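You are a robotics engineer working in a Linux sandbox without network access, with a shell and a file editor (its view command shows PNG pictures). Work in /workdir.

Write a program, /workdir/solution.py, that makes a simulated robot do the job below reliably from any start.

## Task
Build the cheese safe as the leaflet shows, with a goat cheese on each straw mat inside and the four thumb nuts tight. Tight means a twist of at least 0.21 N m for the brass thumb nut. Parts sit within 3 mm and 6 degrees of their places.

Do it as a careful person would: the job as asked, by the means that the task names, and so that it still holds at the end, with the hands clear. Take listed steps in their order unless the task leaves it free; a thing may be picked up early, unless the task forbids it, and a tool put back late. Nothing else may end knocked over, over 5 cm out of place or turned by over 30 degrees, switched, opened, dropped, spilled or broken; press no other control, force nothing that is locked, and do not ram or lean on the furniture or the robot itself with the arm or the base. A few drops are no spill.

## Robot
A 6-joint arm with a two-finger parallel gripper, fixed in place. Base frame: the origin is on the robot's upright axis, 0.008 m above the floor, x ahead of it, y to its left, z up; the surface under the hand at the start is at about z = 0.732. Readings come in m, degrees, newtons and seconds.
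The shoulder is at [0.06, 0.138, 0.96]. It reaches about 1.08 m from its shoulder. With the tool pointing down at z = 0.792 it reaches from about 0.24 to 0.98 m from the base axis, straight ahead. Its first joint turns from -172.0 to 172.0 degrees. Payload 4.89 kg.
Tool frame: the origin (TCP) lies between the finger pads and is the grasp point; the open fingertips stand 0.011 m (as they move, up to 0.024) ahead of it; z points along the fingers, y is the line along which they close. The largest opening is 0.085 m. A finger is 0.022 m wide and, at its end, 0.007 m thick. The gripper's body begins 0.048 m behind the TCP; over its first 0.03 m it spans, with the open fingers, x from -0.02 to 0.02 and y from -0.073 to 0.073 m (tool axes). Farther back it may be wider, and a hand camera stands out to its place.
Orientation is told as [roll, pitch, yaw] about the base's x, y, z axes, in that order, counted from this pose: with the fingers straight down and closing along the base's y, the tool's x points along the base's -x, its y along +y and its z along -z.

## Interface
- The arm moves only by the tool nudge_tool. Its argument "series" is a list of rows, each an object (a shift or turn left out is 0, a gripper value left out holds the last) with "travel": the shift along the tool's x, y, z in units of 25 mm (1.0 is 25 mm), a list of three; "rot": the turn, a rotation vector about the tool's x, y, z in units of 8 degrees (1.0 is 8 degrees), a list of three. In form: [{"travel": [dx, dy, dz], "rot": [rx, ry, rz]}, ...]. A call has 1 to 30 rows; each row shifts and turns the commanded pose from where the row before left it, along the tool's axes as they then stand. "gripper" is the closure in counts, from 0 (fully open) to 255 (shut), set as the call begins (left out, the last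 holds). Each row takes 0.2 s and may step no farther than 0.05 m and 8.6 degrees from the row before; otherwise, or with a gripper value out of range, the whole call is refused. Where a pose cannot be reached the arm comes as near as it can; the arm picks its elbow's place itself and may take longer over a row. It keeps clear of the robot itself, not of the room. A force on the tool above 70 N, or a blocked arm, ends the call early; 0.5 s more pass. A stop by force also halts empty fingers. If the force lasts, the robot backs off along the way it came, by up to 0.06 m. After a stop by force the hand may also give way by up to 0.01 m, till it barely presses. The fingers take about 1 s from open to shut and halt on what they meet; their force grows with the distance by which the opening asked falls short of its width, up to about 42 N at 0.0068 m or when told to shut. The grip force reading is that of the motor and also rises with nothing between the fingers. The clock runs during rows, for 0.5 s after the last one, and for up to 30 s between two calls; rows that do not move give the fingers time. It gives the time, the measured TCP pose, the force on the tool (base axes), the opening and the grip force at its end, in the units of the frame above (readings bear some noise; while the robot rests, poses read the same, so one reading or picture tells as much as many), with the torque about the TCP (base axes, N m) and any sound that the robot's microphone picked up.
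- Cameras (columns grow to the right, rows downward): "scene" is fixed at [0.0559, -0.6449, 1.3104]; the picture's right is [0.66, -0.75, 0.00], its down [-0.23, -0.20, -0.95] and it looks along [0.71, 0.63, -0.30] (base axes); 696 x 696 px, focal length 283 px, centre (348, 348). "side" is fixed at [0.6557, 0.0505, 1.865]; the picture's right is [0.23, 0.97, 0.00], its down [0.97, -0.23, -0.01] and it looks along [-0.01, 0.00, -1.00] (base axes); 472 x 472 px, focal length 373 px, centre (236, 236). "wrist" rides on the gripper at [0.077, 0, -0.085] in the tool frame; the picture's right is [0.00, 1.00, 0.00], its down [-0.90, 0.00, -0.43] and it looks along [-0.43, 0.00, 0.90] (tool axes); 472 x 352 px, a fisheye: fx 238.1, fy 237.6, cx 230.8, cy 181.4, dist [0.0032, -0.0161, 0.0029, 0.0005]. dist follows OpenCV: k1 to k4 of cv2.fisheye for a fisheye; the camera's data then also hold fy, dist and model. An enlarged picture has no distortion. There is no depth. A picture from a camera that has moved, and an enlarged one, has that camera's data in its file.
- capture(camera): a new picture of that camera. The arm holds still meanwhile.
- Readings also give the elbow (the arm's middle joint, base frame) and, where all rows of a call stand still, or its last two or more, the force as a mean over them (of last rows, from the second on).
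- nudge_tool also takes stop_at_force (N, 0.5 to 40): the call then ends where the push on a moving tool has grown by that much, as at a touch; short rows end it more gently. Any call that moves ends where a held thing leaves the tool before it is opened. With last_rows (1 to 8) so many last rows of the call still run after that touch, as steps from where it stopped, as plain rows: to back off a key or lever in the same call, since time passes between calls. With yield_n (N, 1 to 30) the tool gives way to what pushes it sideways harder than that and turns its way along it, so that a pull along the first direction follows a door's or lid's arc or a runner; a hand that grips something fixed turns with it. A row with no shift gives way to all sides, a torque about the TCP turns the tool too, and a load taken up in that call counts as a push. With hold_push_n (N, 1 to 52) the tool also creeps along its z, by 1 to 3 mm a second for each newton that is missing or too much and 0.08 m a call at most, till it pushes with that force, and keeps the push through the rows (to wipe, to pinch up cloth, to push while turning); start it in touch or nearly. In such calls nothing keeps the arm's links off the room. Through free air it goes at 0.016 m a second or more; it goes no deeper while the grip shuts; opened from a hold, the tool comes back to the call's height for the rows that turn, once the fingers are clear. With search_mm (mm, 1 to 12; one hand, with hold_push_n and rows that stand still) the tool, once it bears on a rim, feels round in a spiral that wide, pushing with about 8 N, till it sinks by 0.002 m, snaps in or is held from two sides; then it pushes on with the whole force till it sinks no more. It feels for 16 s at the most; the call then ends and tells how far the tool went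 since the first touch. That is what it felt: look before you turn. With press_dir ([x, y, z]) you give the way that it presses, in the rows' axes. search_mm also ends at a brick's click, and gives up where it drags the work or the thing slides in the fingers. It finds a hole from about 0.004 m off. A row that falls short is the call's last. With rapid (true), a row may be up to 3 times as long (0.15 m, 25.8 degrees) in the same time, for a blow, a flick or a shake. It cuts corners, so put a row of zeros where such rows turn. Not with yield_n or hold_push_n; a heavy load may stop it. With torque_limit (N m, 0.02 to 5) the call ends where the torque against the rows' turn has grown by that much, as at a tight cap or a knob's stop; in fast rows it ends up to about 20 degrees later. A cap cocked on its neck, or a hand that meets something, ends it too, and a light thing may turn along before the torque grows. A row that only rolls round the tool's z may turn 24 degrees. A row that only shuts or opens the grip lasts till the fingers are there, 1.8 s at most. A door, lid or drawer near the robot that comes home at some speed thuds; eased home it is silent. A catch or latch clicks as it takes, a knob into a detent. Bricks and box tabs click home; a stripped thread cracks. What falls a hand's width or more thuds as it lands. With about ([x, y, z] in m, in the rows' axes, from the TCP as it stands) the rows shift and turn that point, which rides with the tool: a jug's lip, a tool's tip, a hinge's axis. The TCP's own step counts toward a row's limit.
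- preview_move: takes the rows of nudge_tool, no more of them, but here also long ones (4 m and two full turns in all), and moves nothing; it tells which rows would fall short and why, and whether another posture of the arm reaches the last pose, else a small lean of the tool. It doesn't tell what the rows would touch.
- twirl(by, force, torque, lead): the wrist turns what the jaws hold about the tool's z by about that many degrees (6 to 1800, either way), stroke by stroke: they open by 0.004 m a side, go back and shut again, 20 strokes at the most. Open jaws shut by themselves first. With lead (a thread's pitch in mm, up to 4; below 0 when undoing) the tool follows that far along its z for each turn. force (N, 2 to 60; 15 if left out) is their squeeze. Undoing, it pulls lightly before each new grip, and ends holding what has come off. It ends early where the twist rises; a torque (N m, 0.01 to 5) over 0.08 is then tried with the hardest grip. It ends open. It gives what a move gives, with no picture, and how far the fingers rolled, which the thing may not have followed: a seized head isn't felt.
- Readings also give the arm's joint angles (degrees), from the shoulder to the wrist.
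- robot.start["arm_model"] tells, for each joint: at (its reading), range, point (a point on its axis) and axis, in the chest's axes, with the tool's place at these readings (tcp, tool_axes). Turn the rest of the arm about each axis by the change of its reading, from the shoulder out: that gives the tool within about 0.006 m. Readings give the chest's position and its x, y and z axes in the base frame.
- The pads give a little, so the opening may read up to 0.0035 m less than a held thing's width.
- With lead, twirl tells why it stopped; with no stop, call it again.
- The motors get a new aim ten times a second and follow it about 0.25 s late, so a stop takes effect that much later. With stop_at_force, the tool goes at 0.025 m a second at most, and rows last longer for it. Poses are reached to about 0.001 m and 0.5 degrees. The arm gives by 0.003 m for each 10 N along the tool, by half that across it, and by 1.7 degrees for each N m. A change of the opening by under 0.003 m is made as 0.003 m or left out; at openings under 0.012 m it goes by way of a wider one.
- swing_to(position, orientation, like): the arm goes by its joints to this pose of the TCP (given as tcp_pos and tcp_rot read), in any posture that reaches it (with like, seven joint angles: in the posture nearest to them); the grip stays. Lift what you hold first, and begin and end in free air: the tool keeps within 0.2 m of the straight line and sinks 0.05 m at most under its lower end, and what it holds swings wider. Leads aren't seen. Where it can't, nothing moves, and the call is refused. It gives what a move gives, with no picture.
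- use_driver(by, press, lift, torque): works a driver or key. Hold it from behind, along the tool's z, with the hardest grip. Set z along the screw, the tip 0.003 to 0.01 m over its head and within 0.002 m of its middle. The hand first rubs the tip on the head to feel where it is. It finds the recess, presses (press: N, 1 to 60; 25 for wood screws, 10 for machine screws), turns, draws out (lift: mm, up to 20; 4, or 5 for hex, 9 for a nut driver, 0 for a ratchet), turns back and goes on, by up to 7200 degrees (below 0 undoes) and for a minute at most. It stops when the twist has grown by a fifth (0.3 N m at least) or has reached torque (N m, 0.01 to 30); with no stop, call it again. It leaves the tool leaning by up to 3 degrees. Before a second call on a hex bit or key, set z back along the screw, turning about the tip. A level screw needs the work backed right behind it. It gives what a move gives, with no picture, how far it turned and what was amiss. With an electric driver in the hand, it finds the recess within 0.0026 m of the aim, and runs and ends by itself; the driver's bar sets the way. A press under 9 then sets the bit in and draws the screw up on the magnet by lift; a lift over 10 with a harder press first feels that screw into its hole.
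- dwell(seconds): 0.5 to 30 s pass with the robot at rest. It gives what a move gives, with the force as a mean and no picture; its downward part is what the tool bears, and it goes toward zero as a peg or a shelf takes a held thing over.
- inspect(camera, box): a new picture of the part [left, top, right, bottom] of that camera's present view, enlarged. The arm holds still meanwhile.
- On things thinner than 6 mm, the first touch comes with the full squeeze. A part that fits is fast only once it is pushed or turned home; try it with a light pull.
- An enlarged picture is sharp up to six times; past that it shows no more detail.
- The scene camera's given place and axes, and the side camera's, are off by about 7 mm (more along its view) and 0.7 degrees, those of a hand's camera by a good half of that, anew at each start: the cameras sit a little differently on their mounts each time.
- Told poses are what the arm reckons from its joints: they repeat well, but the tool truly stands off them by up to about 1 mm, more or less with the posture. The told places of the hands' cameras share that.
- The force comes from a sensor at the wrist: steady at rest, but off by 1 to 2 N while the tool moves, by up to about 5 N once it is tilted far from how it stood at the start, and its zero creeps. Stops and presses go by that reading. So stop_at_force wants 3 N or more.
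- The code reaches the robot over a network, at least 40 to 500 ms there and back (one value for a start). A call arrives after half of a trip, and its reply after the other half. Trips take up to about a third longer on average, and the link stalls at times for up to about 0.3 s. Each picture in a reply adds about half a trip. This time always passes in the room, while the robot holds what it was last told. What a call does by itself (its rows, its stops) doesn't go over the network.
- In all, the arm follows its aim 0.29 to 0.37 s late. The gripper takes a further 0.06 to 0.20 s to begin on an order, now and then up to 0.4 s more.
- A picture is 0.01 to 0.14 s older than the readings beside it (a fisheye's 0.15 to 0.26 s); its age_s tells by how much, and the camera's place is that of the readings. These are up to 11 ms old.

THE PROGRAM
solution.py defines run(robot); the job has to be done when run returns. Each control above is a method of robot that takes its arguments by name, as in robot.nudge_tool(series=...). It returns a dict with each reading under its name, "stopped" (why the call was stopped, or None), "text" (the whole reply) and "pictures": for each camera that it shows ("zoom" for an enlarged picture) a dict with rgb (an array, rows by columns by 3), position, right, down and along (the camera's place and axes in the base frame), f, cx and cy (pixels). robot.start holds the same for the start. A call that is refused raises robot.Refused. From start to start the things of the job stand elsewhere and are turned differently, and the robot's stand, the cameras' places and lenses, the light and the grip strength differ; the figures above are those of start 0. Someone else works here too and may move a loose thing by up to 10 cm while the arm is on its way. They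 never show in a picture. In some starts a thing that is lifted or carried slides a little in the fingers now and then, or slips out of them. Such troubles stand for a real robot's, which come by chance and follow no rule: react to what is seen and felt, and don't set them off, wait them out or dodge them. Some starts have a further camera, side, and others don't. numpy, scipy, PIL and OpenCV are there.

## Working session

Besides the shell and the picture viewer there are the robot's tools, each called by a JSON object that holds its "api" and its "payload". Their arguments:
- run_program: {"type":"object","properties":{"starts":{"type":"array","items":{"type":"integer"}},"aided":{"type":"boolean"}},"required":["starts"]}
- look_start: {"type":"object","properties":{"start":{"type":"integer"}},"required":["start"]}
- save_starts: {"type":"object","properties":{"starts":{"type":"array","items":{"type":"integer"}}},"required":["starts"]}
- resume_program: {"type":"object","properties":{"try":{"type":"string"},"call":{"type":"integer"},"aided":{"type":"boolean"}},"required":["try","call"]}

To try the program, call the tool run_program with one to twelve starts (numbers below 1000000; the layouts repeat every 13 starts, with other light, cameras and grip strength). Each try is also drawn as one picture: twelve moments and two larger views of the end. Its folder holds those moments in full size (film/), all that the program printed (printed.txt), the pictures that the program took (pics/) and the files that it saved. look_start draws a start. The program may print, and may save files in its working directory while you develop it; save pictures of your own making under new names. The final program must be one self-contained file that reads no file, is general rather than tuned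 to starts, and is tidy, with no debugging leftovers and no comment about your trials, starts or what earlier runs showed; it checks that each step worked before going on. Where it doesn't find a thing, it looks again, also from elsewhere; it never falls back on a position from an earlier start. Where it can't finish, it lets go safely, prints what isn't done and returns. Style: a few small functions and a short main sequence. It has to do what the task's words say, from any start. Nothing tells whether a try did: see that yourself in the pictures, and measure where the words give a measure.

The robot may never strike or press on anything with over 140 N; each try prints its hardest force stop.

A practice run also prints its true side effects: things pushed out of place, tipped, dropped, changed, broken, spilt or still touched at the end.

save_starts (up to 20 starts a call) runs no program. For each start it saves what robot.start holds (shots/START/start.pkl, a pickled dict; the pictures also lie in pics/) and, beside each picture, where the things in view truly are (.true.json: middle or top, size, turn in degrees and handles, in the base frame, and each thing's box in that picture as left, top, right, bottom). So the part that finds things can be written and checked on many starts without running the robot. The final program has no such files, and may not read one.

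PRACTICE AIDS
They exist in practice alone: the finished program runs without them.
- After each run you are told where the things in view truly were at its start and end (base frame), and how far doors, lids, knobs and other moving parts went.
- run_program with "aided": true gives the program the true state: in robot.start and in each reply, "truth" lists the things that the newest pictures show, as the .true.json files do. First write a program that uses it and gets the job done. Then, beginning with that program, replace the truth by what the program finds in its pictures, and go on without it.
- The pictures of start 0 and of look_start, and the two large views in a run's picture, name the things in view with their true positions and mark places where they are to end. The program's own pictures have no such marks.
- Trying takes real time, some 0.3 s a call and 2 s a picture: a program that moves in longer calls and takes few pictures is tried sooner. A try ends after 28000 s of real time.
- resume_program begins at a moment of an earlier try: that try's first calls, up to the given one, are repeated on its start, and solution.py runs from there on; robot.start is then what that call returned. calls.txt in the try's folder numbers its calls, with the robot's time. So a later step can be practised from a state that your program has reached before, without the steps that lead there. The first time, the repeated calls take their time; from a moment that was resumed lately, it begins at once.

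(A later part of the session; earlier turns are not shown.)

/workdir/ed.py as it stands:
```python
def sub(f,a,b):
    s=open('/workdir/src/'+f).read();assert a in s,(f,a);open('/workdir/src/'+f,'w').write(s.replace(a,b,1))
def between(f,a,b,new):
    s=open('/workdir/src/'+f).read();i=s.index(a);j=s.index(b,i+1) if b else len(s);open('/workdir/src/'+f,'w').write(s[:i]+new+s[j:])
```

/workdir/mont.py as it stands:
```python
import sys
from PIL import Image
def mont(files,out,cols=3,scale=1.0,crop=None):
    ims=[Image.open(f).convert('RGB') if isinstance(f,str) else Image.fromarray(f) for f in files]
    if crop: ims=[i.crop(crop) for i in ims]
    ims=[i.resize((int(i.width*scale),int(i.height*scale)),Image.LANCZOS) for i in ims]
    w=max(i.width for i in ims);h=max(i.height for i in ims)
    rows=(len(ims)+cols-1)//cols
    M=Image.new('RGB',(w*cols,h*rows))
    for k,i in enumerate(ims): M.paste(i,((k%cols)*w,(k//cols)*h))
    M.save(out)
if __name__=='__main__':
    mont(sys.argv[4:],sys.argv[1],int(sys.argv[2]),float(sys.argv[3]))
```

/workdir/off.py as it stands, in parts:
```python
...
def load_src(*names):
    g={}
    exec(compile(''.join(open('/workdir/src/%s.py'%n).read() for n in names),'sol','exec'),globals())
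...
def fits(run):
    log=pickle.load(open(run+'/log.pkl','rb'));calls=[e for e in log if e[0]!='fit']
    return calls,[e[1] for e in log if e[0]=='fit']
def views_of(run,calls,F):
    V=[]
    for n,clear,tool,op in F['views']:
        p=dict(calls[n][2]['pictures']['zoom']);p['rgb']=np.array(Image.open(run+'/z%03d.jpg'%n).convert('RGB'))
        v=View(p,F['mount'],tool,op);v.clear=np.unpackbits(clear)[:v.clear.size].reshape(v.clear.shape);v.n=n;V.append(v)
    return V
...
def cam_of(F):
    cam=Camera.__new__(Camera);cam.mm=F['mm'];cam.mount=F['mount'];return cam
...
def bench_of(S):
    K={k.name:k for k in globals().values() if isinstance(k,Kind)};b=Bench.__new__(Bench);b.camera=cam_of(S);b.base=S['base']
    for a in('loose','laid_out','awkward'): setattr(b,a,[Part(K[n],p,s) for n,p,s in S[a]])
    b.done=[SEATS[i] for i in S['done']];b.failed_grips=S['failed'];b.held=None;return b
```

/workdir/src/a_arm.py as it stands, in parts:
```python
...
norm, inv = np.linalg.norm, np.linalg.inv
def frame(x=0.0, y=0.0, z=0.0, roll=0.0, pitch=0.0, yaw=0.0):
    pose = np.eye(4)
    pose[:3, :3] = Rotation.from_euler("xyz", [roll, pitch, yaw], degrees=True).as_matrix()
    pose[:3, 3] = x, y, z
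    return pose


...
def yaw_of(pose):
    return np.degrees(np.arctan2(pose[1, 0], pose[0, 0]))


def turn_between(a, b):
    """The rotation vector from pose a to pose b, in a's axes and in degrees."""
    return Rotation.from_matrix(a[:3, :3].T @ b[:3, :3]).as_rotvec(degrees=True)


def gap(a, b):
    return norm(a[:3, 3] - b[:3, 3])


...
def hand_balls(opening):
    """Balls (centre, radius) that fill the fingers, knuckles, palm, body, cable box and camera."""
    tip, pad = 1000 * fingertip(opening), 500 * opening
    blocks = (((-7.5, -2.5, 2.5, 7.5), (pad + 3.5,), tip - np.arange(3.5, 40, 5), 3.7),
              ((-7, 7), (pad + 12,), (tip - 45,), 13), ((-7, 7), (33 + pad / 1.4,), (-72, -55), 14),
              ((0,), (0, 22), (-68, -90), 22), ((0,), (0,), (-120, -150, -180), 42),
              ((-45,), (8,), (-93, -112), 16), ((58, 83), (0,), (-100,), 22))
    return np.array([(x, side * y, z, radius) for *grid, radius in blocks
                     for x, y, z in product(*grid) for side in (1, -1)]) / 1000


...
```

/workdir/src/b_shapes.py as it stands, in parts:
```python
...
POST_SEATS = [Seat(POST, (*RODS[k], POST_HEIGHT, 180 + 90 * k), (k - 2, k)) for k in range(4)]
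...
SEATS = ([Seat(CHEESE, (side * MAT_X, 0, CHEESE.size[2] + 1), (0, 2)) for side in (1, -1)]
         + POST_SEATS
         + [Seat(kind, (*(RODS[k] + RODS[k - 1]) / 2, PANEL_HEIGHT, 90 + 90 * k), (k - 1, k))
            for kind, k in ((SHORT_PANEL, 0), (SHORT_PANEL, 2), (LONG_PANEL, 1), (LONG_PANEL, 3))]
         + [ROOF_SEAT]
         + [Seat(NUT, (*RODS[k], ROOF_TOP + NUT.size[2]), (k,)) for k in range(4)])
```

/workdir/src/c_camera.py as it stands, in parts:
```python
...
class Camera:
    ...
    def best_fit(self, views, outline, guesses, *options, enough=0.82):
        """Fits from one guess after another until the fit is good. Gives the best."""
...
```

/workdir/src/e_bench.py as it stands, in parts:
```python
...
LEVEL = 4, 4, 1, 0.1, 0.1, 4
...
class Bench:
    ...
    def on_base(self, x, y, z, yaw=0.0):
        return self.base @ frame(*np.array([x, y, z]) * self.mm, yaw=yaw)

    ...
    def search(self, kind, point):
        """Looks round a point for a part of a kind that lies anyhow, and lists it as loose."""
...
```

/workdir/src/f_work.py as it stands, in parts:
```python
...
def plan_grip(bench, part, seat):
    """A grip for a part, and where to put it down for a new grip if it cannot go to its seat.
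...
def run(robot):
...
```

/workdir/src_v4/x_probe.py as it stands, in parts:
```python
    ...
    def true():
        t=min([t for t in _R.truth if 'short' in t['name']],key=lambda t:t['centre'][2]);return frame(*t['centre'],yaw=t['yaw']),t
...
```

```bash
cd /workdir && python3 rec.py '038_start217' 485 530 -v | cut -c1-130; python3 rec.py '038_start204' 520 560 -v | grep -E "plan|down"; cat t_hit.py; python3 - <<'E'
import pickle
for r,ns in (('038_start217',(431,432,496,497)),('038_start204',(461,462,528,529))):
    L=[l for l in pickle.load(open(f'runs/{r}/log.pkl','rb')) if l[0]!='fit']
    for n in ns: print(r,n,L[n][2]['tcp_pos'],L[n][2]['tcp_rot'],L[n][2]['force'],L[n][2]['moment'],L[n][2]['grip_width'])
E
```

```text
== 038_start217
486 sight thumb nut (0.1 -0.0 -1.2|-0.0 -0.0 0.0) 1.00 
486 fill thumb nut 14
488 sight rod (-0.1 -0.5 0.6|-0.0 -0.0 -0.0) 1.00 
488 track (614 253 757|-0.1 -0.0 89)
490 plan 48 (469 180 769|180 0.0 -60) (-0.0 0.0 12.8|180 0.0 180) 25 False
495 take thumb nut (469 180 755|0.0 0.0 -0.0) (0.2 0.1 -1.0|0.0 0.0 -0.0) 1.00 1.00 
497 [nudge_tool] STOP ['stopped in row 2: force']
497 down False (-0.7 1.5 -28|0.2 0.2 -0.1) [-2.4 0.4 -2.8]
497 TROUBLE the fingers met something beside the thumb nut (467 179 796|-0.2 0.2 120)
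499 fill thumb nut 14
501 sight rod (0.4 -0.1 0.4|0.0 -0.0 -0.0) 1.00 
501 track (614 253 757|-0.1 -0.0 89)
503 plan 50 (469 180 769|-180 -0.0 -150) (-0.0 0.0 12.8|180 0.0 180) 25 False
507 take thumb nut (469 179 755|-0.0 -0.0 -7.3) (0.3 -0.4 -0.4|-0.0 -0.0 -7.3) 0.95 1.00 
509 down True (-0.5 0.3 -0.0|-0.2 -0.1 0.0) [ 0.7 0.6 -0.6]
510 shut 0.0252 0.0251 40.0 [ 0.7 0.3 -0.7]
514 in hand (-0.1 -0.2 0.2|0.4 -0.7 0.4) 0.91
517 line (-0.2 -0.4 15.1|-0.3 -0.2 0.2) F[ 0.1 -0.2 -1.5] 
518 [nudge_tool] STOP ['stopped in row 10: force']
518 lower (0.4 -0.5 4.7|-0.3 -0.2 0.2) F[ 0.9 -0.4 -0.5] 
519 twirl 0.3 ['fingers rolled: 1030.0', 'strokes: 7'] (679 337 908|180 0.0 51) 
520 twirl 0.3 ['fingers rolled: 900.0', 'strokes: 6'] (680 336 907|-179 0.2 51) 
521 twirl 0.3 ['fingers rolled: 127.0', 'strokes: 3', 'stopped: the twist at the wrist rose to the torque asked for'] (680 336 907
525 sight thumb nut (-0.4 0.3 -0.8|0.0 -0.0 0.0) 1.00 
522 plan 53 (469 180 768|180 0.0 -60) (-0.0 0.0 12.8|180 0.0 180) 25 False
529 down False (-0.9 1.7 -29|0.8 0.4 -0.5) [-2.6 0.5 0.8]
535 plan 56 (469 180 768|-180 -0.0 -150) (-0.0 0.0 12.8|180 0.0 180) 25 False
541 down True (0.5 0.4 0.0|-0.1 -0.2 0.1) [0.3 0.2 0.5]
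exec(open('off.py').read());load_src('a_arm','b_shapes','c_camera','d_spot','e_bench')
for a in sys.argv[1:]:
    r,ns=a.split(':');run='runs/'+r;calls,FS=fits(run)
    for n in map(int,ns.split(',')):
        F=[F for F in FS if F['who']=='plan' and F['n']<=n][-1];b=bench_of(F['state'])
        rep=calls[n][2];tool=frame(*rep['tcp_pos'],*rep['tcp_rot'])@FINGERS_DOWN
        c,rad=arm_balls(tool,rep['grip_width']);G=b.ranges()(c)-rad;ob=b.obstacles()
        o=np.argsort(G.min(1))[:3]
        print(r,n,_f(tool),rep['force'],rep['moment'],str(rep['stopped'])[:60])
        for i in o: print('    ',ob[i].kind.name,'%.1f'%(G[i].min()*1e3),np.round(apply(inv(tool),c[G[i].argmin()])*1e3))
038_start217 431 [0.4673, 0.179, 0.7973] [0.3, 0.1, -60.3] [-3.2, -0.4, 2.2] [0.07, -0.36, 0.13] 0.0392
038_start217 432 [0.4676, 0.179, 0.7939] [0.5, 0.0, -60.3] [-1.8, 0.0, 0.0] [0.0, -0.19, 0.06] 0.0392
038_start217 496 [0.468, 0.1799, 0.7985] [-0.6, 0.2, 120.1] [-3.2, -1.1, 0.4] [0.13, -0.33, 0.07] 0.0392
038_start217 497 [0.4674, 0.1794, 0.7957] [-0.2, 0.2, 120.1] [-2.4, 0.4, -2.8] [-0.09, -0.04, 0.07] 0.0388
038_start204 461 [0.4677, 0.1799, 0.7994] [0.5, -0.3, -61.4] [-5.0, -0.1, 3.5] [0.07, -0.56, 0.11] 0.0387
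038_start204 462 [0.4672, 0.18, 0.7963] [0.3, -0.1, -61.3] [-1.9, 0.2, -1.7] [-0.05, -0.03, 0.06] 0.0385
038_start204 528 [0.4674, 0.1803, 0.7992] [-1.0, 0.7, 115.0] [-6.0, 1.1, 4.3] [-0.02, -0.7, 0.2] 0.0393
038_start204 529 [0.4671, 0.1801, 0.7966] [-0.8, 0.4, 115.1] [-2.6, 0.5, 0.8] [0.0, -0.25, 0.11] 0.0387
```

```bash
cd /workdir && cp -r src src_v5 && cat off.py && cat t_plan3.py && nproc
```

```text
import warnings;warnings.simplefilter("ignore")
import pickle,glob,json,sys,time
from PIL import Image
def load_src(*names):
    g={}
    exec(compile(''.join(open('/workdir/src/%s.py'%n).read() for n in names),'sol','exec'),globals())
def zooms(run):
    log=pickle.load(open(run+'/log.pkl','rb'));files=sorted(glob.glob(run+'/pics/*_zoom.png'),key=lambda f:int(f.split('/')[-1].split('_')[0]));out=[];k=0
    for n,(name,kw,r) in enumerate(log):
        if 'tcp_pos' in r: tool=frame(*r['tcp_pos'],*r['tcp_rot'])@FINGERS_DOWN;op=r['grip_width']
        if name=='inspect':
            p=dict(r['pictures']['zoom']);p['rgb']=np.array(Image.open(files[k]).convert('RGB'));k+=1
            out.append((p,tool,op))
    return out
def truth(s): return json.load(open('/workdir/shots/%d/pics/000_side.true.json'%(s%13)))['things']
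def _f(p):
    e=Rotation.from_matrix(p[:3,:3]).as_euler('xyz',degrees=True)
    return '(%.1f %.1f %.1f | %.1f %.1f %.1f)'%(*(p[:3,3]*1e3),*e)
TN={'cheese':'round goat cheese','post':'grooved post','short panel':'short mesh panel','long panel':'long mesh panel','roof':'cheese safe roof','thumb nut':'brass thumb nut','base':'cheese safe base'}
def fits(run):
    log=pickle.load(open(run+'/log.pkl','rb'));calls=[e for e in log if e[0]!='fit']
    return calls,[e[1] for e in log if e[0]=='fit']
def views_of(run,calls,F):
    V=[]
    for n,clear,tool,op in F['views']:
        p=dict(calls[n][2]['pictures']['zoom']);p['rgb']=np.array(Image.open(run+'/z%03d.jpg'%n).convert('RGB'))
        v=View(p,F['mount'],tool,op);v.clear=np.unpackbits(clear)[:v.clear.size].reshape(v.clear.shape);v.n=n;V.append(v)
    return V
def outline_of(F):
    o=F['outline'];return globals()[o] if isinstance(o,str) else partial(globals()[o[0]],*o[1])
def cam_of(F):
    cam=Camera.__new__(Camera);cam.mm=F['mm'];cam.mount=F['mount'];return cam
def overlay(v,outline,pose,mm,k=1,label=''):
    e=outline(apply(inv(pose),v.pose[:3,3])/mm);P=apply(pose,e[:,:3]*mm);px=v.project(P)
    w=max(2,.0005*v.focal/gap(v.pose,pose));f,nr,st=v.edges_near(P,e[:,3:]@pose[:3,:3].T,w);ok=(abs(((px-f)*nr).sum(1))<.6*w)&(st>3.5);seen=v.shows(P)
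    im=cv2.resize(v.rgb.astype(np.uint8),None,fx=k,fy=k,interpolation=cv2.INTER_CUBIC)
    for p,o,s in zip(px,ok,seen):
        if abs(p).max()<2000: cv2.circle(im,tuple(int(x) for x in np.rint(((p+.5)*k-.5)*16)),20,(0,0,255) if not s else (0,255,0) if o else (255,0,0),-1,cv2.LINE_AA,4)
    cv2.putText(im,'%d %s'%(v.n,label),(4,16),0,.55,(0,255,255),2)
    return im
def bench_of(S):
    K={k.name:k for k in globals().values() if isinstance(k,Kind)};b=Bench.__new__(Bench);b.camera=cam_of(S);b.base=S['base']
    for a in('loose','laid_out','awkward'): setattr(b,a,[Part(K[n],p,s) for n,p,s in S[a]])
    b.done=[SEATS[i] for i in S['done']];b.failed_grips=S['failed'];b.held=None;return b
exec(open('lay.py').read().split('ims=[]')[0]);load_src('a_arm','b_shapes','c_camera','d_spot','e_bench','f_work')
def LOG(*a): global S;S=a
def mk(s):
    T=allT(s);b=[t for t in T if 'base' in t['name']][0];mm=b['size'][1]/176 if b['size'][1]<b['size'][0] else b['size'][0]/176
    R={v:k for k,v in TN.items()};R['cheese slate']='cheese slate'
    L=[(R[t['name']],frame(*t['centre'][:2],t['foot_top_z'][1]-(30*mm if 'roof' in t['name'] else 0),yaw=t['yaw']),False) for t in T if t['name'] in R and t is not b and 'base' not in t['name']]
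    L=[l for i,l in enumerate(L) if all(gap(l[1],m[1])>.01 for m in L[:i])]
    return bench_of(dict(base=frame(*b['centre'][:2],b['foot_top_z'][0]+18*mm,yaw=b['yaw']),mm=mm,mount=np.eye(4),loose=L,laid_out=L,awkward=[],done=[],failed=[]))
def one(a):
    s,si,seed=a;b=mk(s);rng=np.random.default_rng(seed*100+s);seat=SEATS[si];kind=seat.kind
    for st in SEATS[:si+1]:
        p=min([p for p in b.loose if p.kind is st.kind],key=lambda p:norm(p.pose[:3,3]));b.loose.remove(p)
    b.done=SEATS[:si];size=np.array(kind.size)*b.mm;R=b.ranges();body=np.array(list(product(np.linspace(-0.5, 0.5, 9), repeat=3))) * size
    while True:
        att=frame(roll=rng.choice([90,180,41]) if kind is NUT else 90);u=rng.random()
        m=frame(*(p.pose*(1-u)+u*b.base)[:2,3]+rng.normal(0,.04,2),b.table()+abs(att[2,:3])@size/2,yaw=rng.uniform(0,360))@att
        if R(apply(m,body)).min()>0: break
    part=Part(kind,m@frame(z=size[2]/2),True);b.loose.append(part);t=time.time()
    try: g,goal=plan_grip(b,part,seat);r='%s take lean %.0f'%(S[1],lean_of(g.tool))+(' seat' if goal is None else ' goal tilt %.0f lean %.0f'%(lean_of(goal),lean_of(goal@inv(g.in_hand))))
    except Trouble as e: r=str(e)
    print(s,kind.name,'tilt %.0f'%np.degrees(np.arccos(m[2,2])),'gap %.0f'%(1e3*R(apply(m,body)).min()),r,'%.0fs'%(time.time()-t),flush=True)
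from multiprocessing import Pool
if __name__=='__main__': Pool(2).map(one,[(s,int(si),0) for si in sys.argv[1:] for s in range(13)],1)
2
```

```bash
cd /workdir && cat > t_knuckle.py <<'E'
exec(open('off.py').read());load_src('a_arm','b_shapes','c_camera','d_spot','e_bench','f_work')
def LOG(*a): global S;S=a
old=hand_balls
@lru_cache
def new(opening):
    pad=500*opening
    return np.r_[old(opening),np.array([(x,s*(56+pad/6),-70-pad/1.8,7) for x in(-9,9) for s in(1,-1)])/1000]
def one(run):
    global hand_balls
    calls,FS=fits(run);out=[];n=0
    for F in FS:
        if F['who']!='plan': continue
        res=[]
        for hb in(old,new):
            hand_balls=hb;b=bench_of(F['state']);b.rim=None
            part=[p for p in b.loose if p.kind.name==F['part'][0] and gap(p.pose,F['part'][1])<1e-6]
            if not part: break
            try: g,goal=plan_grip(b,part[0],SEATS[F['seat']]);res.append((float(S[1]),g.tool,goal is not None))
            except Trouble as e: res.append((9999,np.eye(4),None))
        if len(res)<2: continue
        n+=1
        if abs(res[0][0]-res[1][0])>8 or abs(res[0][1]-res[1][1]).max()>1e-6: out.append('%s %d %s %d: %.0f -> %.0f turn %.0f %s %s'%(run[5:],F['n'],F['part'][0],F['part'][2],res[0][0],res[1][0],norm(turn_between(res[0][1],res[1][1])),res[0][2],res[1][2]))
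    print(run,n,*out,sep='\n   ' if out else ' ',flush=True)
from multiprocessing import Pool
if __name__=='__main__': Pool(2).map(one,sorted(glob.glob('runs/'+sys.argv[1])),1)
E
timeout 570 python3 t_knuckle.py '038_start???'
```

```text
runs/038_start206
   15
   038_start206 390 thumb nut 0: 23 -> 24 turn 90 False False
   038_start206 442 thumb nut 0: 27 -> 29 turn 90 False False
runs/038_start204
   19
   038_start204 455 thumb nut 0: 48 -> 50 turn 90 False False
   038_start204 522 thumb nut 0: 53 -> 55 turn 90 False False
runs/038_start212 15
runs/038_start214 16
runs/038_start213 17
runs/038_start215 15
runs/038_start216 15
runs/038_start217
   17
   038_start217 426 thumb nut 0: 45 -> 47 turn 90 False False
   038_start217 490 thumb nut 0: 48 -> 50 turn 90 False False
runs/038_start218 16
runs/038_start219
   15
   038_start219 400 thumb nut 0: 24 -> 24 turn 90 False False
   038_start219 453 thumb nut 0: 27 -> 28 turn 90 False False
runs/038_start221 15
runs/038_start220
   18
   038_start220 523 thumb nut 1: 24 -> 24 turn 30 False False
```

```bash
cd /workdir && timeout 570 python3 t_knuckle.py '034_start???' | grep -v '^runs\|^ *[0-9]*$'
```

```text
   034_start207 569 thumb nut 1: 25 -> 25 turn 30 False False
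   034_start209 454 thumb nut 1: 25 -> 25 turn 30 False False
   034_start211 587 thumb nut 0: 23 -> 24 turn 150 False False
   034_start211 614 thumb nut 0: 23 -> 24 turn 150 False False
   034_start206 587 thumb nut 0: 23 -> 24 turn 90 False False
   034_start206 624 thumb nut 0: 28 -> 29 turn 90 False False
```

```bash
cd /workdir && python3 - <<'E'
from ed import *
sub('a_arm.py','''              ((0,), (0, 22), (-68, -90), 22), ((0,), (0,), (-120, -150, -180), 42),''','''              ((-9, 9), (56 + pad / 6,), (-70 - pad / 1.8,), 7),
              ((0,), (0, 22), (-68, -90), 22), ((0,), (0,), (-120, -150, -180), 42),''')
E
python3 rec.py '038_start217' 30 115 -v | cut -c1-140; cat runs/038_start217/printed.txt;  python3 rec.py '038_start204' 55 95 -v | cut -c1-140; python3 rec.py '038_start220' 30 50 -v | cut -c1-140
```

```text
== 038_start217
30 fill cheese 0
32 sight rod (-0.3 -0.1 -0.6|-0.0 -0.0 0.0) 1.00 
34 sight rod (-0.3 0.1 -0.6|-0.0 -0.0 0.0) 1.00 
34 track (614 252 757|-0.1 -0.0 89)
36 plan 9 (387 42 769|-180 -0.0 -179) (-0.0 0.0 -1.9|180 0.0 180) 50 False
40 take cheese (387 41 771|0.0 0.0 15.0) (-0.5 -0.1 -0.4|0.0 0.0 14.0) 0.98 1.00 
42 down True (-0.0 0.5 -0.7|-0.0 0.1 -0.2) [ 0.2 -0.1 0. ]
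43 shut 0.0496 0.0498 5.5 [ 0.2 -0.2 0.7]
47 in hand (0.1 -0.4 -0.4|-0.4 -0.6 -0.4) 0.84
50 line (0.1 -0.1 4.8|0.0 -0.3 0.3) F[ 0. -0.5 -0.2] 
51 [nudge_tool] STOP ['stopped in row 8: force']
51 lower (0.4 -0.1 -0.8|0.0 -0.3 0.3) F[ 0.3 -0.6 0.1] 
55 sight cheese (-0.1 -0.7 -0.2|-0.0 -0.0 -4.5) 0.95 
55 fill cheese 1
57 sight rod (-0.0 -0.1 -0.7|-0.0 -0.0 0.0) 1.00 
59 sight rod (0.3 -0.2 -0.7|-0.0 0.0 0.0) 1.00 
59 track (614 253 757|-0.1 -0.0 89)
83 fallen cheese ['0.61', '0.61', '0.61', '0.60', '0.60'] ['(485 88 746|-178 9.5 -147)']
83 candidate (484 89 743|-176 9.3 -147) 1.00
91 examine cheese (478 89 774|-11.5 6.6 120) 1.00 
99 examine cheese (478 89 774|11.2 -5.9 -64) 1.00 
99 plan 20 (479 89 772|180 7.6 178) (1.0 0.0 -1.8|-180 5.0 -180) 50 False
104 down True (-0.9 -0.2 0.5|0.1 -0.1 0.4) [-0.1 -0.5 0.3]
105 shut 0.0492 0.0498 3.8 [-0.2 -0.4 0.4]
109 in hand (0.8 -0.7 -0.5|-0.4 -0.8 -0.3) 0.85
112 line (0.1 -0.1 4.8|-0.1 0.1 -0.2) F[-0.8 -1.1 -0.8] 
113 [nudge_tool] STOP ['stopped in row 10: force']
113 lower (0.0 -0.3 -0.7|-0.1 0.1 -0.2) F[-0.7 -1. 0.3] 
Trying again: the fingers met something beside the thumb nut.
Trying again: the fingers met something beside the thumb nut.
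The cheese safe is built.
== 038_start204
55 sight cheese (-0.7 -0.1 0.2|-0.0 0.0 -1.3) 0.98 
55 fill cheese 1
57 sight rod (-0.1 -0.2 -0.4|-0.0 -0.0 0.0) 1.00 
59 sight rod (0.2 -0.1 -0.7|-0.0 0.0 0.0) 1.00 
59 track (614 253 757|-0.1 0.1 89)
61 plan 11 (480 89 773|-180 -0.0 157) (-0.0 0.0 -1.9|180 0.0 180) 50 False
65 take cheese (481 89 775|-0.0 -0.0 16.3) (1.1 0.1 0.6|-0.0 -0.0 9.7) 0.52 0.56 
65 TROUBLE the cheese is not as it seemed (481 89 812|0.1 -0.4 -23)
67 fill cheese 1
69 sight rod (-0.2 -0.2 -0.5|-0.0 -0.0 0.0) 1.00 
71 sight rod (-0.1 0.1 -0.8|-0.0 0.0 0.0) 1.00 
71 track (614 253 757|-0.1 0.1 89)
79 examine cheese (478 89 774|2.3 12.4 -171) 1.00 
79 plan 20 (479 89 772|180 7.6 179) (1.0 0.0 -1.9|180 5.0 180) 50 False
84 down True (0.1 -0.3 0.7|0.1 -0.5 -0.3) [-0.3 0. 0.4]
85 shut 0.0493 0.0498 4.3 [-0.5 0. 0.4]
89 in hand (1.0 -0.2 -0.8|-0.1 -0.9 -0.1) 0.84
92 line (-0.3 -0.5 4.8|-0.1 0.1 0.2) F[-0. -0. 0.1] 
93 [nudge_tool] STOP ['stopped in row 10: force']
93 lower (-0.3 -0.5 -0.7|-0.1 0.1 0.2) F[-0.3 -0. 0.7] 
== 038_start220
30 fill cheese 0
32 sight rod (0.2 -0.3 -0.5|-0.0 -0.0 0.0) 1.00 
34 sight rod (-0.2 0.0 -0.2|-0.0 0.0 0.0) 0.97 
34 track (694 244 749|0.1 -0.0 97)
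36 plan 9 (494 127 762|-180 -0.0 121) (-0.0 0.0 -2.3|180 0.0 180) 51 False
40 take cheese (495 128 765|-0.0 0.0 3.4) (0.9 1.0 0.8|-0.0 0.0 1.9) 0.52 0.06 
40 TROUBLE the cheese is not as it seemed (493 126 802|-0.2 0.2 -58)
42 fill cheese 0
44 sight rod (-0.2 0.6 -0.2|-0.0 0.0 0.0) 0.97 
46 sight rod (-0.5 0.3 -0.2|-0.0 0.0 0.0) 0.99 
46 track (694 243 749|0.1 -0.0 97)
48 plan 9 (496 215 762|180 0.0 -121) (-0.0 0.0 -2.3|180 0.0 180) 51 False
```

```bash
cd /workdir && python3 - <<'E'
import json
for t in json.load(open('shots/9/pics/000_scene.true.json'))['things']:
    if 'cheese' in t['name']: print(t['name'],t['centre'],t['size'],t['yaw'],t['tilt'])
E
grep -E "spot cheese" runs/038_start217/dev.txt | cut -c1-100 | head -30; cat t_ex.py | head -20; python3 mont.py pics/m.png 4 0.5 runs/038_start217/z0{36,37,40,61}.jpg
```

```text
round goat cheese [0.387, 0.042, 0.754] [0.05, 0.05, 0.032] 29.0 0
round goat cheese [0.481, 0.089, 0.758] [0.05, 0.05, 0.032] -104.0 13
cheese safe roof [0.741, -0.06, 0.758] [0.206, 0.166, 0.04] -142.0 0
cheese safe base [0.614, 0.253, 0.811] [0.214, 0.174, 0.146] -91.0 0
20/41    spot cheese slate (536.23 20.56 745.03 | -0.00 0.00 85.87) 0.77 0.58
22/48    spot cheese slate (535.20 22.52 744.14 | 0.01 0.01 88.25) 0.73 0.76
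22/48    spot cheese (387.32 41.68 771.03 | -0.00 0.00 1.21) 0.93 1.00
22/48    spot cheese (481.72 90.16 770.87 | 0.00 -0.01 -1.14) 0.90 0.98
24/56    spot cheese (387.78 41.77 770.56 | -0.00 -0.01 0.49) 0.83 1.00
24/56    spot cheese (482.24 87.26 770.68 | 0.00 -0.01 -0.36) 0.89 0.92
30/80    spot cheese (547.91 396.03 770.63 | 0.00 0.00 -0.59) 0.45 0.44
30/80    spot cheese (415.25 435.61 769.97 | -0.00 0.01 2.73) 0.49 0.31
36/96    spot cheese (387.36 41.62 771.12 | -0.00 0.00 0.99) 0.93 1.00
36/96    spot cheese (482.64 90.00 770.15 | -0.01 -0.01 -1.62) 0.90 0.86
61/138    spot cheese (479.87 88.66 774.40 | -0.00 0.00 8.29) 0.92 0.64
65/145    spot cheese (481.81 90.03 770.85 | 0.00 -0.01 -1.05) 0.90 1.00
67/149    spot cheese (481.92 87.86 770.55 | 0.00 -0.01 -0.25) 0.88 0.92
69/152    spot cheese (613.87 292.02 773.15 | -0.01 -0.00 4.19) 0.76 0.81
73/159    spot cheese (547.61 397.13 770.36 | 0.00 0.00 0.18) 0.46 0.31
73/159    spot cheese (415.14 435.73 769.95 | -0.00 0.01 2.39) 0.54 0.31
75/164    spot cheese (480.01 88.67 774.57 | 0.00 0.00 2.16) 0.92 0.66
# usage: t_ex.py run:n crop scale  -> overlays of the final examine fit
exec(open('off.py').read());load_src('a_arm','b_shapes','c_camera','d_spot')
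from mont import mont
h,k=int(sys.argv[1]),float(sys.argv[2]);ims=[]
for a in sys.argv[3:]:
    r,sel=a.split(':');run='runs/'+r;calls,FS=fits(run)
    for n in sel.split(','):
        L=[F for F in FS if 'views' in F and F['n']==int(n)];F=L[-1]
        print(r,n,sorted({('%.2f'%f['out'][1],int(np.degrees(np.arccos(f['out'][0][2,2])))) for f in L},reverse=True)[:8])
        for v in views_of(run,calls,F):
            im=overlay(v,outline_of(F),F['out'][0],F['mm'],k);H,W=im.shape[:2];im=im[max(0,H//2-h):H//2+h,max(0,W//2-h):W//2+h].copy()
            cv2.putText(im,'%s %d %.2f'%(r[4:],v.n,F['out'][1]),(4,16),0,.5,(0,255,255),1);ims.append(im)
mont(ims[:24],'pics/m.png',4,1)
```

```bash
cd /workdir && ls runs/038_start206 | grep -v '^z' ; ls runs/038_start206/film; ls runs | tail -20; python3 rec.py '038_start206' 95 330 -v | grep -E "sight post|grooves|sight .* panel" | cut -c1-120
```

```text
calls.txt
dev.txt
film
film.png
log.pkl
pics
printed.txt
solution.py
00_0s.png
01_45s.png
02_94s.png
03_160s.png
04_241s.png
05_344s.png
06_489s.png
07_686s.png
08_946s.png
09_1240s.png
10_1530s.png
11_1766s.png
034_start207
034_start208
034_start209
034_start210
034_start211
035_start1
036_start1
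037_start1
038_start204
038_start206
038_start212
038_start213
038_start214
038_start215
038_start216
038_start217
038_start218
038_start219
038_start220
038_start221
110 sight post (-0.6 -0.0 -0.2|0.0 -0.0 -0.3) 0.93 
142 sight post (-0.5 -0.6 -0.6|0.0 -0.0 0.9) 0.94 
173 sight post (0.6 0.8 -0.6|-0.0 0.0 0.3) 1.00 
203 sight post (-1.1 -0.8 0.4|0.0 -0.0 0.1) 0.93 
209 sight post (-0.5 -0.6 0.0|0.0 -0.0 -0.4) 0.93 
211 sight post (-0.5 -0.6 0.5|0.0 0.0 0.0) 0.94 
211 grooves 0.01 -0.48 0.07 span 111.08
235 sight short panel (0.6 0.3 -0.2|-0.0 -0.0 -0.1) 1.00 
241 sight post (0.3 0.3 0.4|-0.0 0.0 0.0) 0.93 
243 sight post (-0.5 -0.3 -0.4|0.0 -0.0 0.9) 0.85 
243 grooves -0.38 0.11 0.22 span 110.17
267 sight short panel (-0.1 -0.6 1.7|0.0 0.0 -0.5) 1.00 
273 sight post (-0.5 -0.3 -0.9|-0.0 -0.0 0.6) 0.93 
275 sight post (-0.6 -0.5 -0.5|0.0 -0.0 -0.5) 0.94 
275 grooves -0.13 -0.59 0.03 span 150.89
299 sight long panel (0.4 -1.1 -0.5|-0.0 0.0 0.0) 1.00 
305 sight post (-0.3 -0.3 0.4|0.0 -0.0 0.2) 0.94 
307 sight post (-0.2 0.6 -0.2|-0.0 -0.0 1.2) 0.90 
307 grooves 0.05 0.23 -0.43 span 150.53
```

```bash
cd /workdir && python3 rec.py '038_start206' 307 400 -v | cut -c1-120; cat > t_post.py <<'E'
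exec(open('off.py').read());load_src('a_arm','b_shapes','c_camera','d_spot','e_bench')
for run in sorted(sum([glob.glob('runs/'+a) for a in sys.argv[1:]],[])):
    calls,FS=fits(run)
    fills=[F for F in FS if F['who']=='fill' and len(F['state']['done'])==10]
    if not fills: continue
    n0=fills[-1]['n'];P=[F for F in FS if F['who']=='plan' and F['n']>n0][0];b=bench_of(P['state'])
    S={F['n']:F for F in FS if F['who']=='sight' and n0<F['n']<P['n'] and F['outline']=='rod_outline'}
    out=[]
    for k,F in enumerate(list(S.values())[-4:]):
        try: V=views_of(run,calls,F)
        except FileNotFoundError: break
        g=b.on_base(*POST_SEATS[k].place);p,q=cam_of(F).best_fit(V,post_outline,[g@frame(yaw=y) for y in (0,4,-4)],LEVEL,2.5,enough=.9)
        out.append('%5.1f (%.2f)'%(yaw_of(inv(g)@p),q))
    print(run[5:],*out)
E
python3 t_post.py '038_*' '034_*'
```

```text
== 038_start206
307 sight post (-0.2 0.6 -0.2|-0.0 -0.0 1.2) 0.90 
307 grooves 0.05 0.23 -0.43 span 150.53
309 plan 7 (929 258 847|180 5.0 -95) (-28 0.0 -4.1|180 -5.0 180) 6 False
313 take long panel (933 285 853|0.3 0.1 85) (0.1 -1.2 -0.3|0.3 0.1 -0.0) 0.78 1.00 
315 down True (-0.1 0.0 -0.1|-0.0 0.2 -0.2) [-0.2 0.2 0.8]
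316 shut 0.0059 0.0062 32.8 [-0.4 0.1 0.8]
320 in hand (-0.1 -0.0 0.4|-0.2 -0.1 -0.1) 0.93
323 line (0.2 0.5 119|0.1 -0.1 -0.2) F[0.2 0.3 0.4] 
325 probe 1 (0.8 0.7 104|-0.0 -0.1 -0.2) F[0.2 0.6 0.5] 
327 [nudge_tool] STOP ['stopped in row 26: force']
327 lower (-0.2 -0.1 -0.8|0.1 -0.1 -0.1) F[0.7 0.2 1.1] 
331 sight long panel (-0.3 0.6 -0.3|0.0 0.0 -0.7) 1.00 
331 fill roof 10
333 sight rod (-0.1 0.3 0.1|0.0 -0.0 -0.0) 0.97 
335 sight rod (-0.2 0.2 0.2|0.0 -0.0 -0.0) 1.00 
337 sight rod (-0.3 -0.1 0.0|0.0 -0.0 -0.0) 1.00 
339 sight rod (-0.0 0.3 0.3|0.0 -0.0 -0.0) 1.00 
339 track (742 90 752|0.3 0.1 86)
341 plan 2 (891 -218 775|-180 -0.0 161) (-0.0 0.0 32|180 0.0 180) 14 False
345 take roof (892 -218 743|-0.1 -0.1 161) (-0.9 -0.3 -0.0|-0.1 -0.1 -0.0) 0.97 1.00 
347 down True (0.2 -0.2 -0.4|0.1 -0.1 0.1) [-0.5 0.1 1.2]
348 shut 0.0143 0.0139 33.4 [-0.5 0.4 1.5]
352 in hand (0.1 -0.5 0.4|-0.4 0.6 -0.0) 0.90
355 line (-0.4 0.1 26|-0.2 0.0 0.2) F[-0.2 -0.2 -1.2] 
356 [nudge_tool] STOP ['stopped in row 17: force']
356 lower (-0.1 -0.2 -0.7|0.1 0.1 0.2) F[ 0.2 0.2 -1.5] 
360 sight roof (-0.2 0.6 -0.8|-0.4 0.1 0.2) 0.90 
360 fill thumb nut 11
362 sight rod (0.1 0.1 0.3|0.0 -0.0 -0.0) 1.00 
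362 track (742 90 752|0.3 0.1 86)
364 plan 22 (457 243 763|180 -0.0 -180) (-0.0 0.0 12.8|180 0.0 180) 26 False
368 take thumb nut (457 243 751|-0.0 0.0 -1.3) (0.2 -0.3 0.7|-0.0 0.0 -1.3) 0.99 0.98 
370 down True (-0.2 0.2 -0.3|-0.1 0.0 0.2) [-0.2 -0.2 1.3]
371 shut 0.026 0.0262 33.6 [-0.6 -0.2 1.5]
375 in hand (-0.5 -0.6 0.7|0.0 -0.0 -0.3) 0.92
378 line (-1.0 -0.1 14.5|-0.2 0.2 -0.1) F[-0.2 -0.4 0.3] 
379 [nudge_tool] STOP ['stopped in row 7: force']
379 lower (-0.6 -0.5 6.5|-0.2 0.3 -0.1) F[0.2 0.1 1.3] 
380 twirl 0.3 ['fingers rolled: 1040.0', 'strokes: 7'] (682 182 910|-179 -0.4 36) 
381 twirl 0.3 ['fingers rolled: 900.0', 'strokes: 6'] (682 184 907|180 -0.7 36) 
382 twirl 0.3 ['fingers rolled: 562.0', 'strokes: 6', 'stopped: the twist at the wrist rose to the torque asked for'] (6
386 sight thumb nut (-0.6 0.6 -0.3|0.0 0.0 0.0) 1.00 
386 fill thumb nut 12
388 sight rod (-0.6 0.3 0.0|-0.0 -0.0 -0.0) 1.00 
388 track (742 90 752|0.3 0.1 86)
390 plan 23 (573 15.3 763|-180 -0.0 120) (-0.0 0.0 12.8|180 0.0 180) 26 False
394 take thumb nut (574 15.6 750|0.0 -0.0 0.0) (0.4 0.3 -0.2|0.0 -0.0 0.0) 0.73 1.00 
396 down True (0.0 -0.0 0.1|0.2 -0.3 0.3) [-0.4 0.3 0.8]
397 shut 0.026 0.0262 33.5 [-0.2 0.3 1.1]
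034_start200   2.7 (0.94)   0.5 (0.91)   0.1 (0.88)   0.1 (0.81)
034_start201   0.3 (0.91)  -0.1 (0.91)   0.1 (0.94)   0.0 (0.95)
034_start202  -0.0 (0.95)  -1.7 (0.88)   0.1 (0.94)   0.4 (0.91)
034_start203  -0.1 (0.95)   0.1 (0.95)   0.2 (0.93)  -0.8 (0.93)
034_start204   1.4 (0.94)   0.2 (0.94)   0.2 (0.93)   0.7 (0.96)
034_start205  -1.6 (0.93)   0.3 (0.93)  -0.3 (0.97)   0.3 (0.91)
034_start206  -0.0 (0.93)  -0.1 (0.89)  -0.4 (0.85)   1.6 (0.90)
034_start207   1.5 (0.91)   0.5 (0.95)   2.3 (0.89)  -0.1 (0.91)
034_start208  -0.2 (0.94)  -0.0 (0.93)   0.7 (0.94)  -0.1 (0.91)
034_start209   0.8 (0.95)   0.3 (0.93)   0.1 (0.95)   0.5 (0.96)
034_start210   0.3 (0.80)  -0.5 (0.94)  -0.1 (0.94)   0.4 (0.95)
034_start211   0.3 (0.95)   0.1 (0.94)  -0.0 (0.94)  -0.7 (0.95)
038_start204   1.9 (0.91)   0.2 (0.95)   0.1 (0.95)   1.2 (0.95)
038_start206  -0.4 (0.95)   0.4 (0.85)   3.7 (0.90)   0.1 (0.93)
038_start212  -0.9 (0.95)  -1.9 (0.91)  -0.1 (0.93)   0.1 (0.90)
038_start213   2.2 (0.91)  -1.4 (0.93)  -0.1 (0.90)   0.2 (0.90)
038_start214   0.1 (0.91)  -0.9 (0.93)   0.0 (0.99)   0.1 (0.86)
038_start215  -0.4 (0.90)  -0.1 (0.94)  -0.0 (0.96)   0.1 (0.94)
038_start216   0.1 (0.95)  -0.6 (0.97)   0.2 (0.93)  -0.7 (0.99)
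038_start217  -0.3 (0.94)  -0.0 (0.80)   0.6 (0.93)  -0.2 (0.94)
038_start218  -0.7 (0.95)  -0.2 (0.93)  -0.0 (0.94)   0.5 (0.94)
038_start219   0.0 (0.85)   1.8 (0.91)  -0.1 (0.90)   0.0 (0.95)
038_start220   0.5 (0.90)   0.0 (0.94)   0.0 (0.86)  -0.7 (0.89)
038_start221   1.1 (0.90)   0.0 (0.93)   0.5 (0.97)   0.1 (1.00)
```

```bash
cd /workdir && python3 - <<'E'
import glob,re
for f in sorted(glob.glob('runs/*/dev.txt')):
    L=open(f).read().split('\n');kind=''
    if any('PRACTICE' in l or 'practice' in l for l in L): tag='P'
    else: tag=' '
    for i,l in enumerate(L):
        m=re.search(r' (take|fill) (cheese|post|short panel|long panel|roof|thumb nut)',l)
        if m: kind=m[2]
        if ' shut ' in l: ts=l.split()[0]
        if 'TROUBLE a part slipped' in l:
            nxt=[x for x in L[i+1:i+60] if ' examine' in x][:1]
            print(tag,f[5:-8],kind,ts,l.split()[0],re.search(r'\(.*\|',l)[0] if '|' in l else '',re.sub(r'\.\d+','',nxt[0].split('examine')[1][:75]) if nxt else '')
E
```

```text
  014_start1 cheese 63/136 65/140  
  014_start1 post 166/333 178/359  
  014_start6 cheese 39/102 41/107  
  014_start6 post 140/304 142/308  
  014_start6 post 213/477 226/504  
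  015_start2 cheese 41/108 43/114  
  017_start1 cheese 69/149 70/151  
  017_start1 cheese 85/180 87/185  
  017_start6 cheese 76/172 78/180  
  018_start10 thumb nut 396/939 398/943  
  018_start10 thumb nut 436/1150 438/1155  
  018_start4 roof 361/793 362/795  
  018_start5 post 93/202 95/207  
  019_start12 thumb nut 289/590 290/592  
  019_start3 cheese 57/136 59/143  
  019_start3 roof 248/520 250/524  
  019_start6 long panel 253/552 254/554  
P 021_start9 cheese 85/189 87/193 (478.80 89.20 944.60 |  cheese (475 78 774 | 11 -4 -70) 0 TRUE [0, 0,
P 021_start9 post 231/498 240/522 (548.30 170.50 899.10 |  post (547 170 864 | -0 -0 -0) 0 TRUE [0, 0, 0.
  034_start202 cheese 68/183 70/187 (698.40 342.90 933.20 |  cheese (727 336 769 | 0 -0 159) 1 
  034_start204 roof 370/822 371/824 (741.40 -60.70 804.30 | 
  034_start206 thumb nut 659/1981 661/1985 (741.60 -247.70 959.80 |  thumb nut (683 -377 733 | -179 -0 179) 1 
  034_start207 cheese 68/157 69/159 (495.80 215.60 786.00 |  cheese (495 215 763 | -0 -0 67) 0 
  034_start207 thumb nut 485/1400 487/1403 (488.60 384.60 934.60 |  thumb nut (489 385 748 | -0 0 0) 1 
  034_start207 thumb nut 575/1780 577/1783 (533.40 413.70 916.20 |  thumb nut (534 415 747 | -0 -0 -179) 1 
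  034_start208 cheese 43/122 45/127 (680.40 -94.50 924.60 |  cheese (612 -164 761 | -0 0 -77) 1 
  034_start208 thumb nut 465/1263 466/1265 (951.90 -68.50 784.60 |  thumb nut (954 -71 746 | -0 -0 120) 1 
  034_start211 cheese 43/107 45/111 (404.50 210.60 950.20 |  cheese (339 195 773 | -0 -0 -66) 0 
  034_start211 post 161/343 163/349 (472.40 347.70 1024.10 |  post (433 397 753 | -89 -0 -68) 1 
  034_start211 post 203/434 206/445 (399.20 497.30 935.40 |  post (423 480 753 | 167 89 -10) 0 
  034_start211 long panel 407/883 409/886 (688.30 503.30 1038.80 |  long panel (688 500 861 | -0 -0 107) 0 
  038_start204 post 145/315 147/320 (469.4 377.9 1017.9 |  post (326 408 751 | -90 0 85) 1 
  038_start213 short panel 252/521 254/524 (930.2 225.9 1024.8 |  short panel (818 289 743 | 111 0 -123) 0 
  038_start213 short panel 298/610 299/612 (856.9 226.2 815.3 |  short panel (832 320 744 | -107 1 56) 0 
```

```bash
cd /workdir && cat src/x_mesh.py; grep -l "mesh" runs/*/dev.txt runs/*/printed.txt | head; cat src/x_slip.py src/x_cfg.py; for r in runs/02[0-9]_*; do grep -H -i -m6 "probe\b.*z\|mesh" $r/dev.txt | cut -c1-160; done | head -20
```

```text
def run(robot):
    bench = Bench(Arm(robot));arm=bench.arm
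    bench.measure_base()
    bench.survey({seat.kind for seat in SEATS})
    seat=SEATS[6];part,v=bench.find(seat.kind)
    tool,_=plan_grip(bench,part,seat,0.02)
    arm.jaws(0.02);bench.travel(within_reach(raised(tool,0.04)))
    for d in (0,0.02,0.03,0.038):
        LOG('free',arm.move(raised(tool,-d),step=0.005,stop_at_force=6))
        arm.jaws(0);LOG('depth',d,arm.opening,arm.squeeze,arm.force);arm.jaws(0.02)
    arm.move(raised(tool,0.05))
runs/023_start10/dev.txt
runs/024_start10/dev.txt
runs/002_start0/printed.txt
# practice only: lets a part go at a random moment of a carry to its seat
_rng=None;_carry=carry;_count={}
def carry(bench,pose):
    global _rng
    arm=bench.arm;robot=arm.robot
    _rng=_rng or np.random.default_rng(int(robot.start['pictures']['wrist']['rgb'].sum())+_SEED)
    if _sys._getframe(1).f_code.co_name!='seat_part': return _carry(bench,pose)
    n=_count[len(bench.done)]=_count.get(len(bench.done),-1)+1
    if _rng.random()>_P.get(bench.held.kind.name,0)-n: return _carry(bench,pose)
    arm.move(raised(arm.pose, 0.025), step=0.008)
    goal=within_reach(pose @ inv(bench.held.pose));h=bench.free_height(way_between(arm.pose, goal, 12))
    way=[arm.pose]+[within_reach(raised(p, max(0.0, h - p[2, 3]))) for p in (arm.pose, goal)]+[goal]
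    rows=[row for a, b in zip(way, way[1:]) for row in rows_between(a, b, 0.04) + [{}]]+[{}]
    k=int(_rng.integers(3,min(len(rows)-1,30)))
    arm.note(robot.nudge_tool(series=rows[:k]))
    arm.note(robot.nudge_tool(series=rows[k:k+2],gripper=int(255*(1-(arm.opening+0.008)/MAX_OPENING))))
    LOG('PRACTICE DROP',bench.held.kind.name,k,len(rows))
    raise Dropped('practice')
_SEED=1;_P={'short panel':.75,'long panel':.75,'roof':1,'thumb nut':1.3}
runs/023_start10/dev.txt:14/248 mesh (665.10 45.20 780.60 | -180.00 0.20 -92.90) 0.7
runs/023_start10/dev.txt:15/250 mesh (665.10 45.30 780.50 | -180.00 0.10 -92.90) 5.0
runs/023_start10/dev.txt:16/252 mesh (665.10 45.30 780.50 | -180.00 0.10 -92.90) 9.899999999999999
runs/023_start10/dev.txt:21/269 mesh (693.60 43.30 780.60 | -180.00 0.20 -92.90) -0.19999999999999998
runs/023_start10/dev.txt:22/271 mesh (693.60 43.30 780.60 | -180.00 0.10 -92.90) 4.1000000000000005
runs/023_start10/dev.txt:23/273 mesh (693.60 43.30 780.50 | -180.00 0.10 -92.90) 9.1
runs/024_start10/dev.txt:3/203 {'name': 'short mesh panel', 'centre': [0.679, 0.045, 0.754], 'size': [0.108, 0.006, 0.102], 'yaw': -93.0, 'tilt': 90, 'foot_top_
runs/024_start10/dev.txt:11/219 {'name': 'short mesh panel', 'centre': [0.689, 0.054, 0.754], 'size': [0.108, 0.006, 0.102], 'yaw': -93.0, 'tilt': 90, 'foot_top
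runs/024_start10/dev.txt:13/222 {'name': 'short mesh panel', 'centre': [0.689, 0.054, 0.754], 'size': [0.108, 0.006, 0.102], 'yaw': -93.0, 'tilt': 90, 'foot_top
runs/024_start10/dev.txt:21/235 {'name': 'short mesh panel', 'centre': [0.704, 0.068, 0.754], 'size': [0.108, 0.006, 0.102], 'yaw': -93.0, 'tilt': 90, 'foot_top
runs/026_start1/dev.txt:269/547   probe 1 (-0.54 -0.65 101.45 | 0.25 -0.01 -0.02) F[0.5 0.4 0.7] M[-0.05  0.05  0.01] TRUE [0.695, 0.18, 0.916] yaw 166.0 tilt 0
runs/026_start1/dev.txt:304/614   probe 1 (-0.04 -0.38 109.98 | 0.10 -0.21 0.03) F[0.6 0.4 1.4] M[-0.05  0.05  0.02] TRUE [0.657, 0.012, 0.927] yaw 166.0 tilt 0
runs/026_start1/dev.txt:310/623   probe 2 (-0.51 0.44 108.69 | -0.01 1.01 0.20) F[0.3 0.7 1.2] M[-0.08  0.    0.01] TRUE [0.659, 0.012, 0.927] yaw 166.0 tilt 0 
runs/026_start1/dev.txt:316/632   probe 3 (0.39 -0.40 110.40 | -0.06 -0.28 0.09) F[0.5 0.4 2. ] M[-0.06  0.02 -0.  ] TRUE [0.657, 0.012, 0.927] yaw 166.0 tilt 0
runs/026_start1/dev.txt:322/641   probe 4 (0.22 -0.44 110.94 | -0.09 -0.34 -0.10) F[0.7 0.6 1.4] M[-0.07  0.04  0.02] TRUE [0.657, 0.012, 0.927] yaw 166.0 tilt 
runs/026_start1/dev.txt:328/650   probe 5 (-0.42 -0.18 110.01 | -0.10 -0.30 0.01) F[0.1 0.3 1.8] M[-0.02 -0.02  0.01] TRUE [0.657, 0.012, 0.927] yaw 166.0 tilt 
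runs/026_start3/dev.txt:250/546   probe 1 (-0.06 -0.21 113.37 | 0.23 0.12 -0.24) F[-0.  -0.1  0.2] M[ 0.   -0.1   0.01] TRUE [0.604, 0.377, 0.93] yaw -176.0 til
runs/026_start3/dev.txt:256/556   probe 2 (0.28 0.46 112.39 | 0.80 1.22 0.28) F[-0.  -0.2  0.2] M[ 0.03 -0.09 -0.  ] TRUE [0.606, 0.377, 0.93] yaw -175.0 tilt 0
runs/026_start3/dev.txt:263/570   probe 3 (-0.34 -0.58 104.93 | 0.16 0.08 -0.40) F[ 0.1 -0.3 -0.1] M[ 0.05 -0.04  0.01] TRUE [0.603, 0.377, 0.921] yaw -176.0 ti
runs/026_start6/dev.txt:240/514   probe 1 (-0.12 0.03 106.39 | -0.13 -0.12 -0.16) F[ 0.7 -0.   0.7] M[0.01 0.12 0.01] TRUE [0.699, 0.148, 0.924] yaw 165.0 tilt 
```

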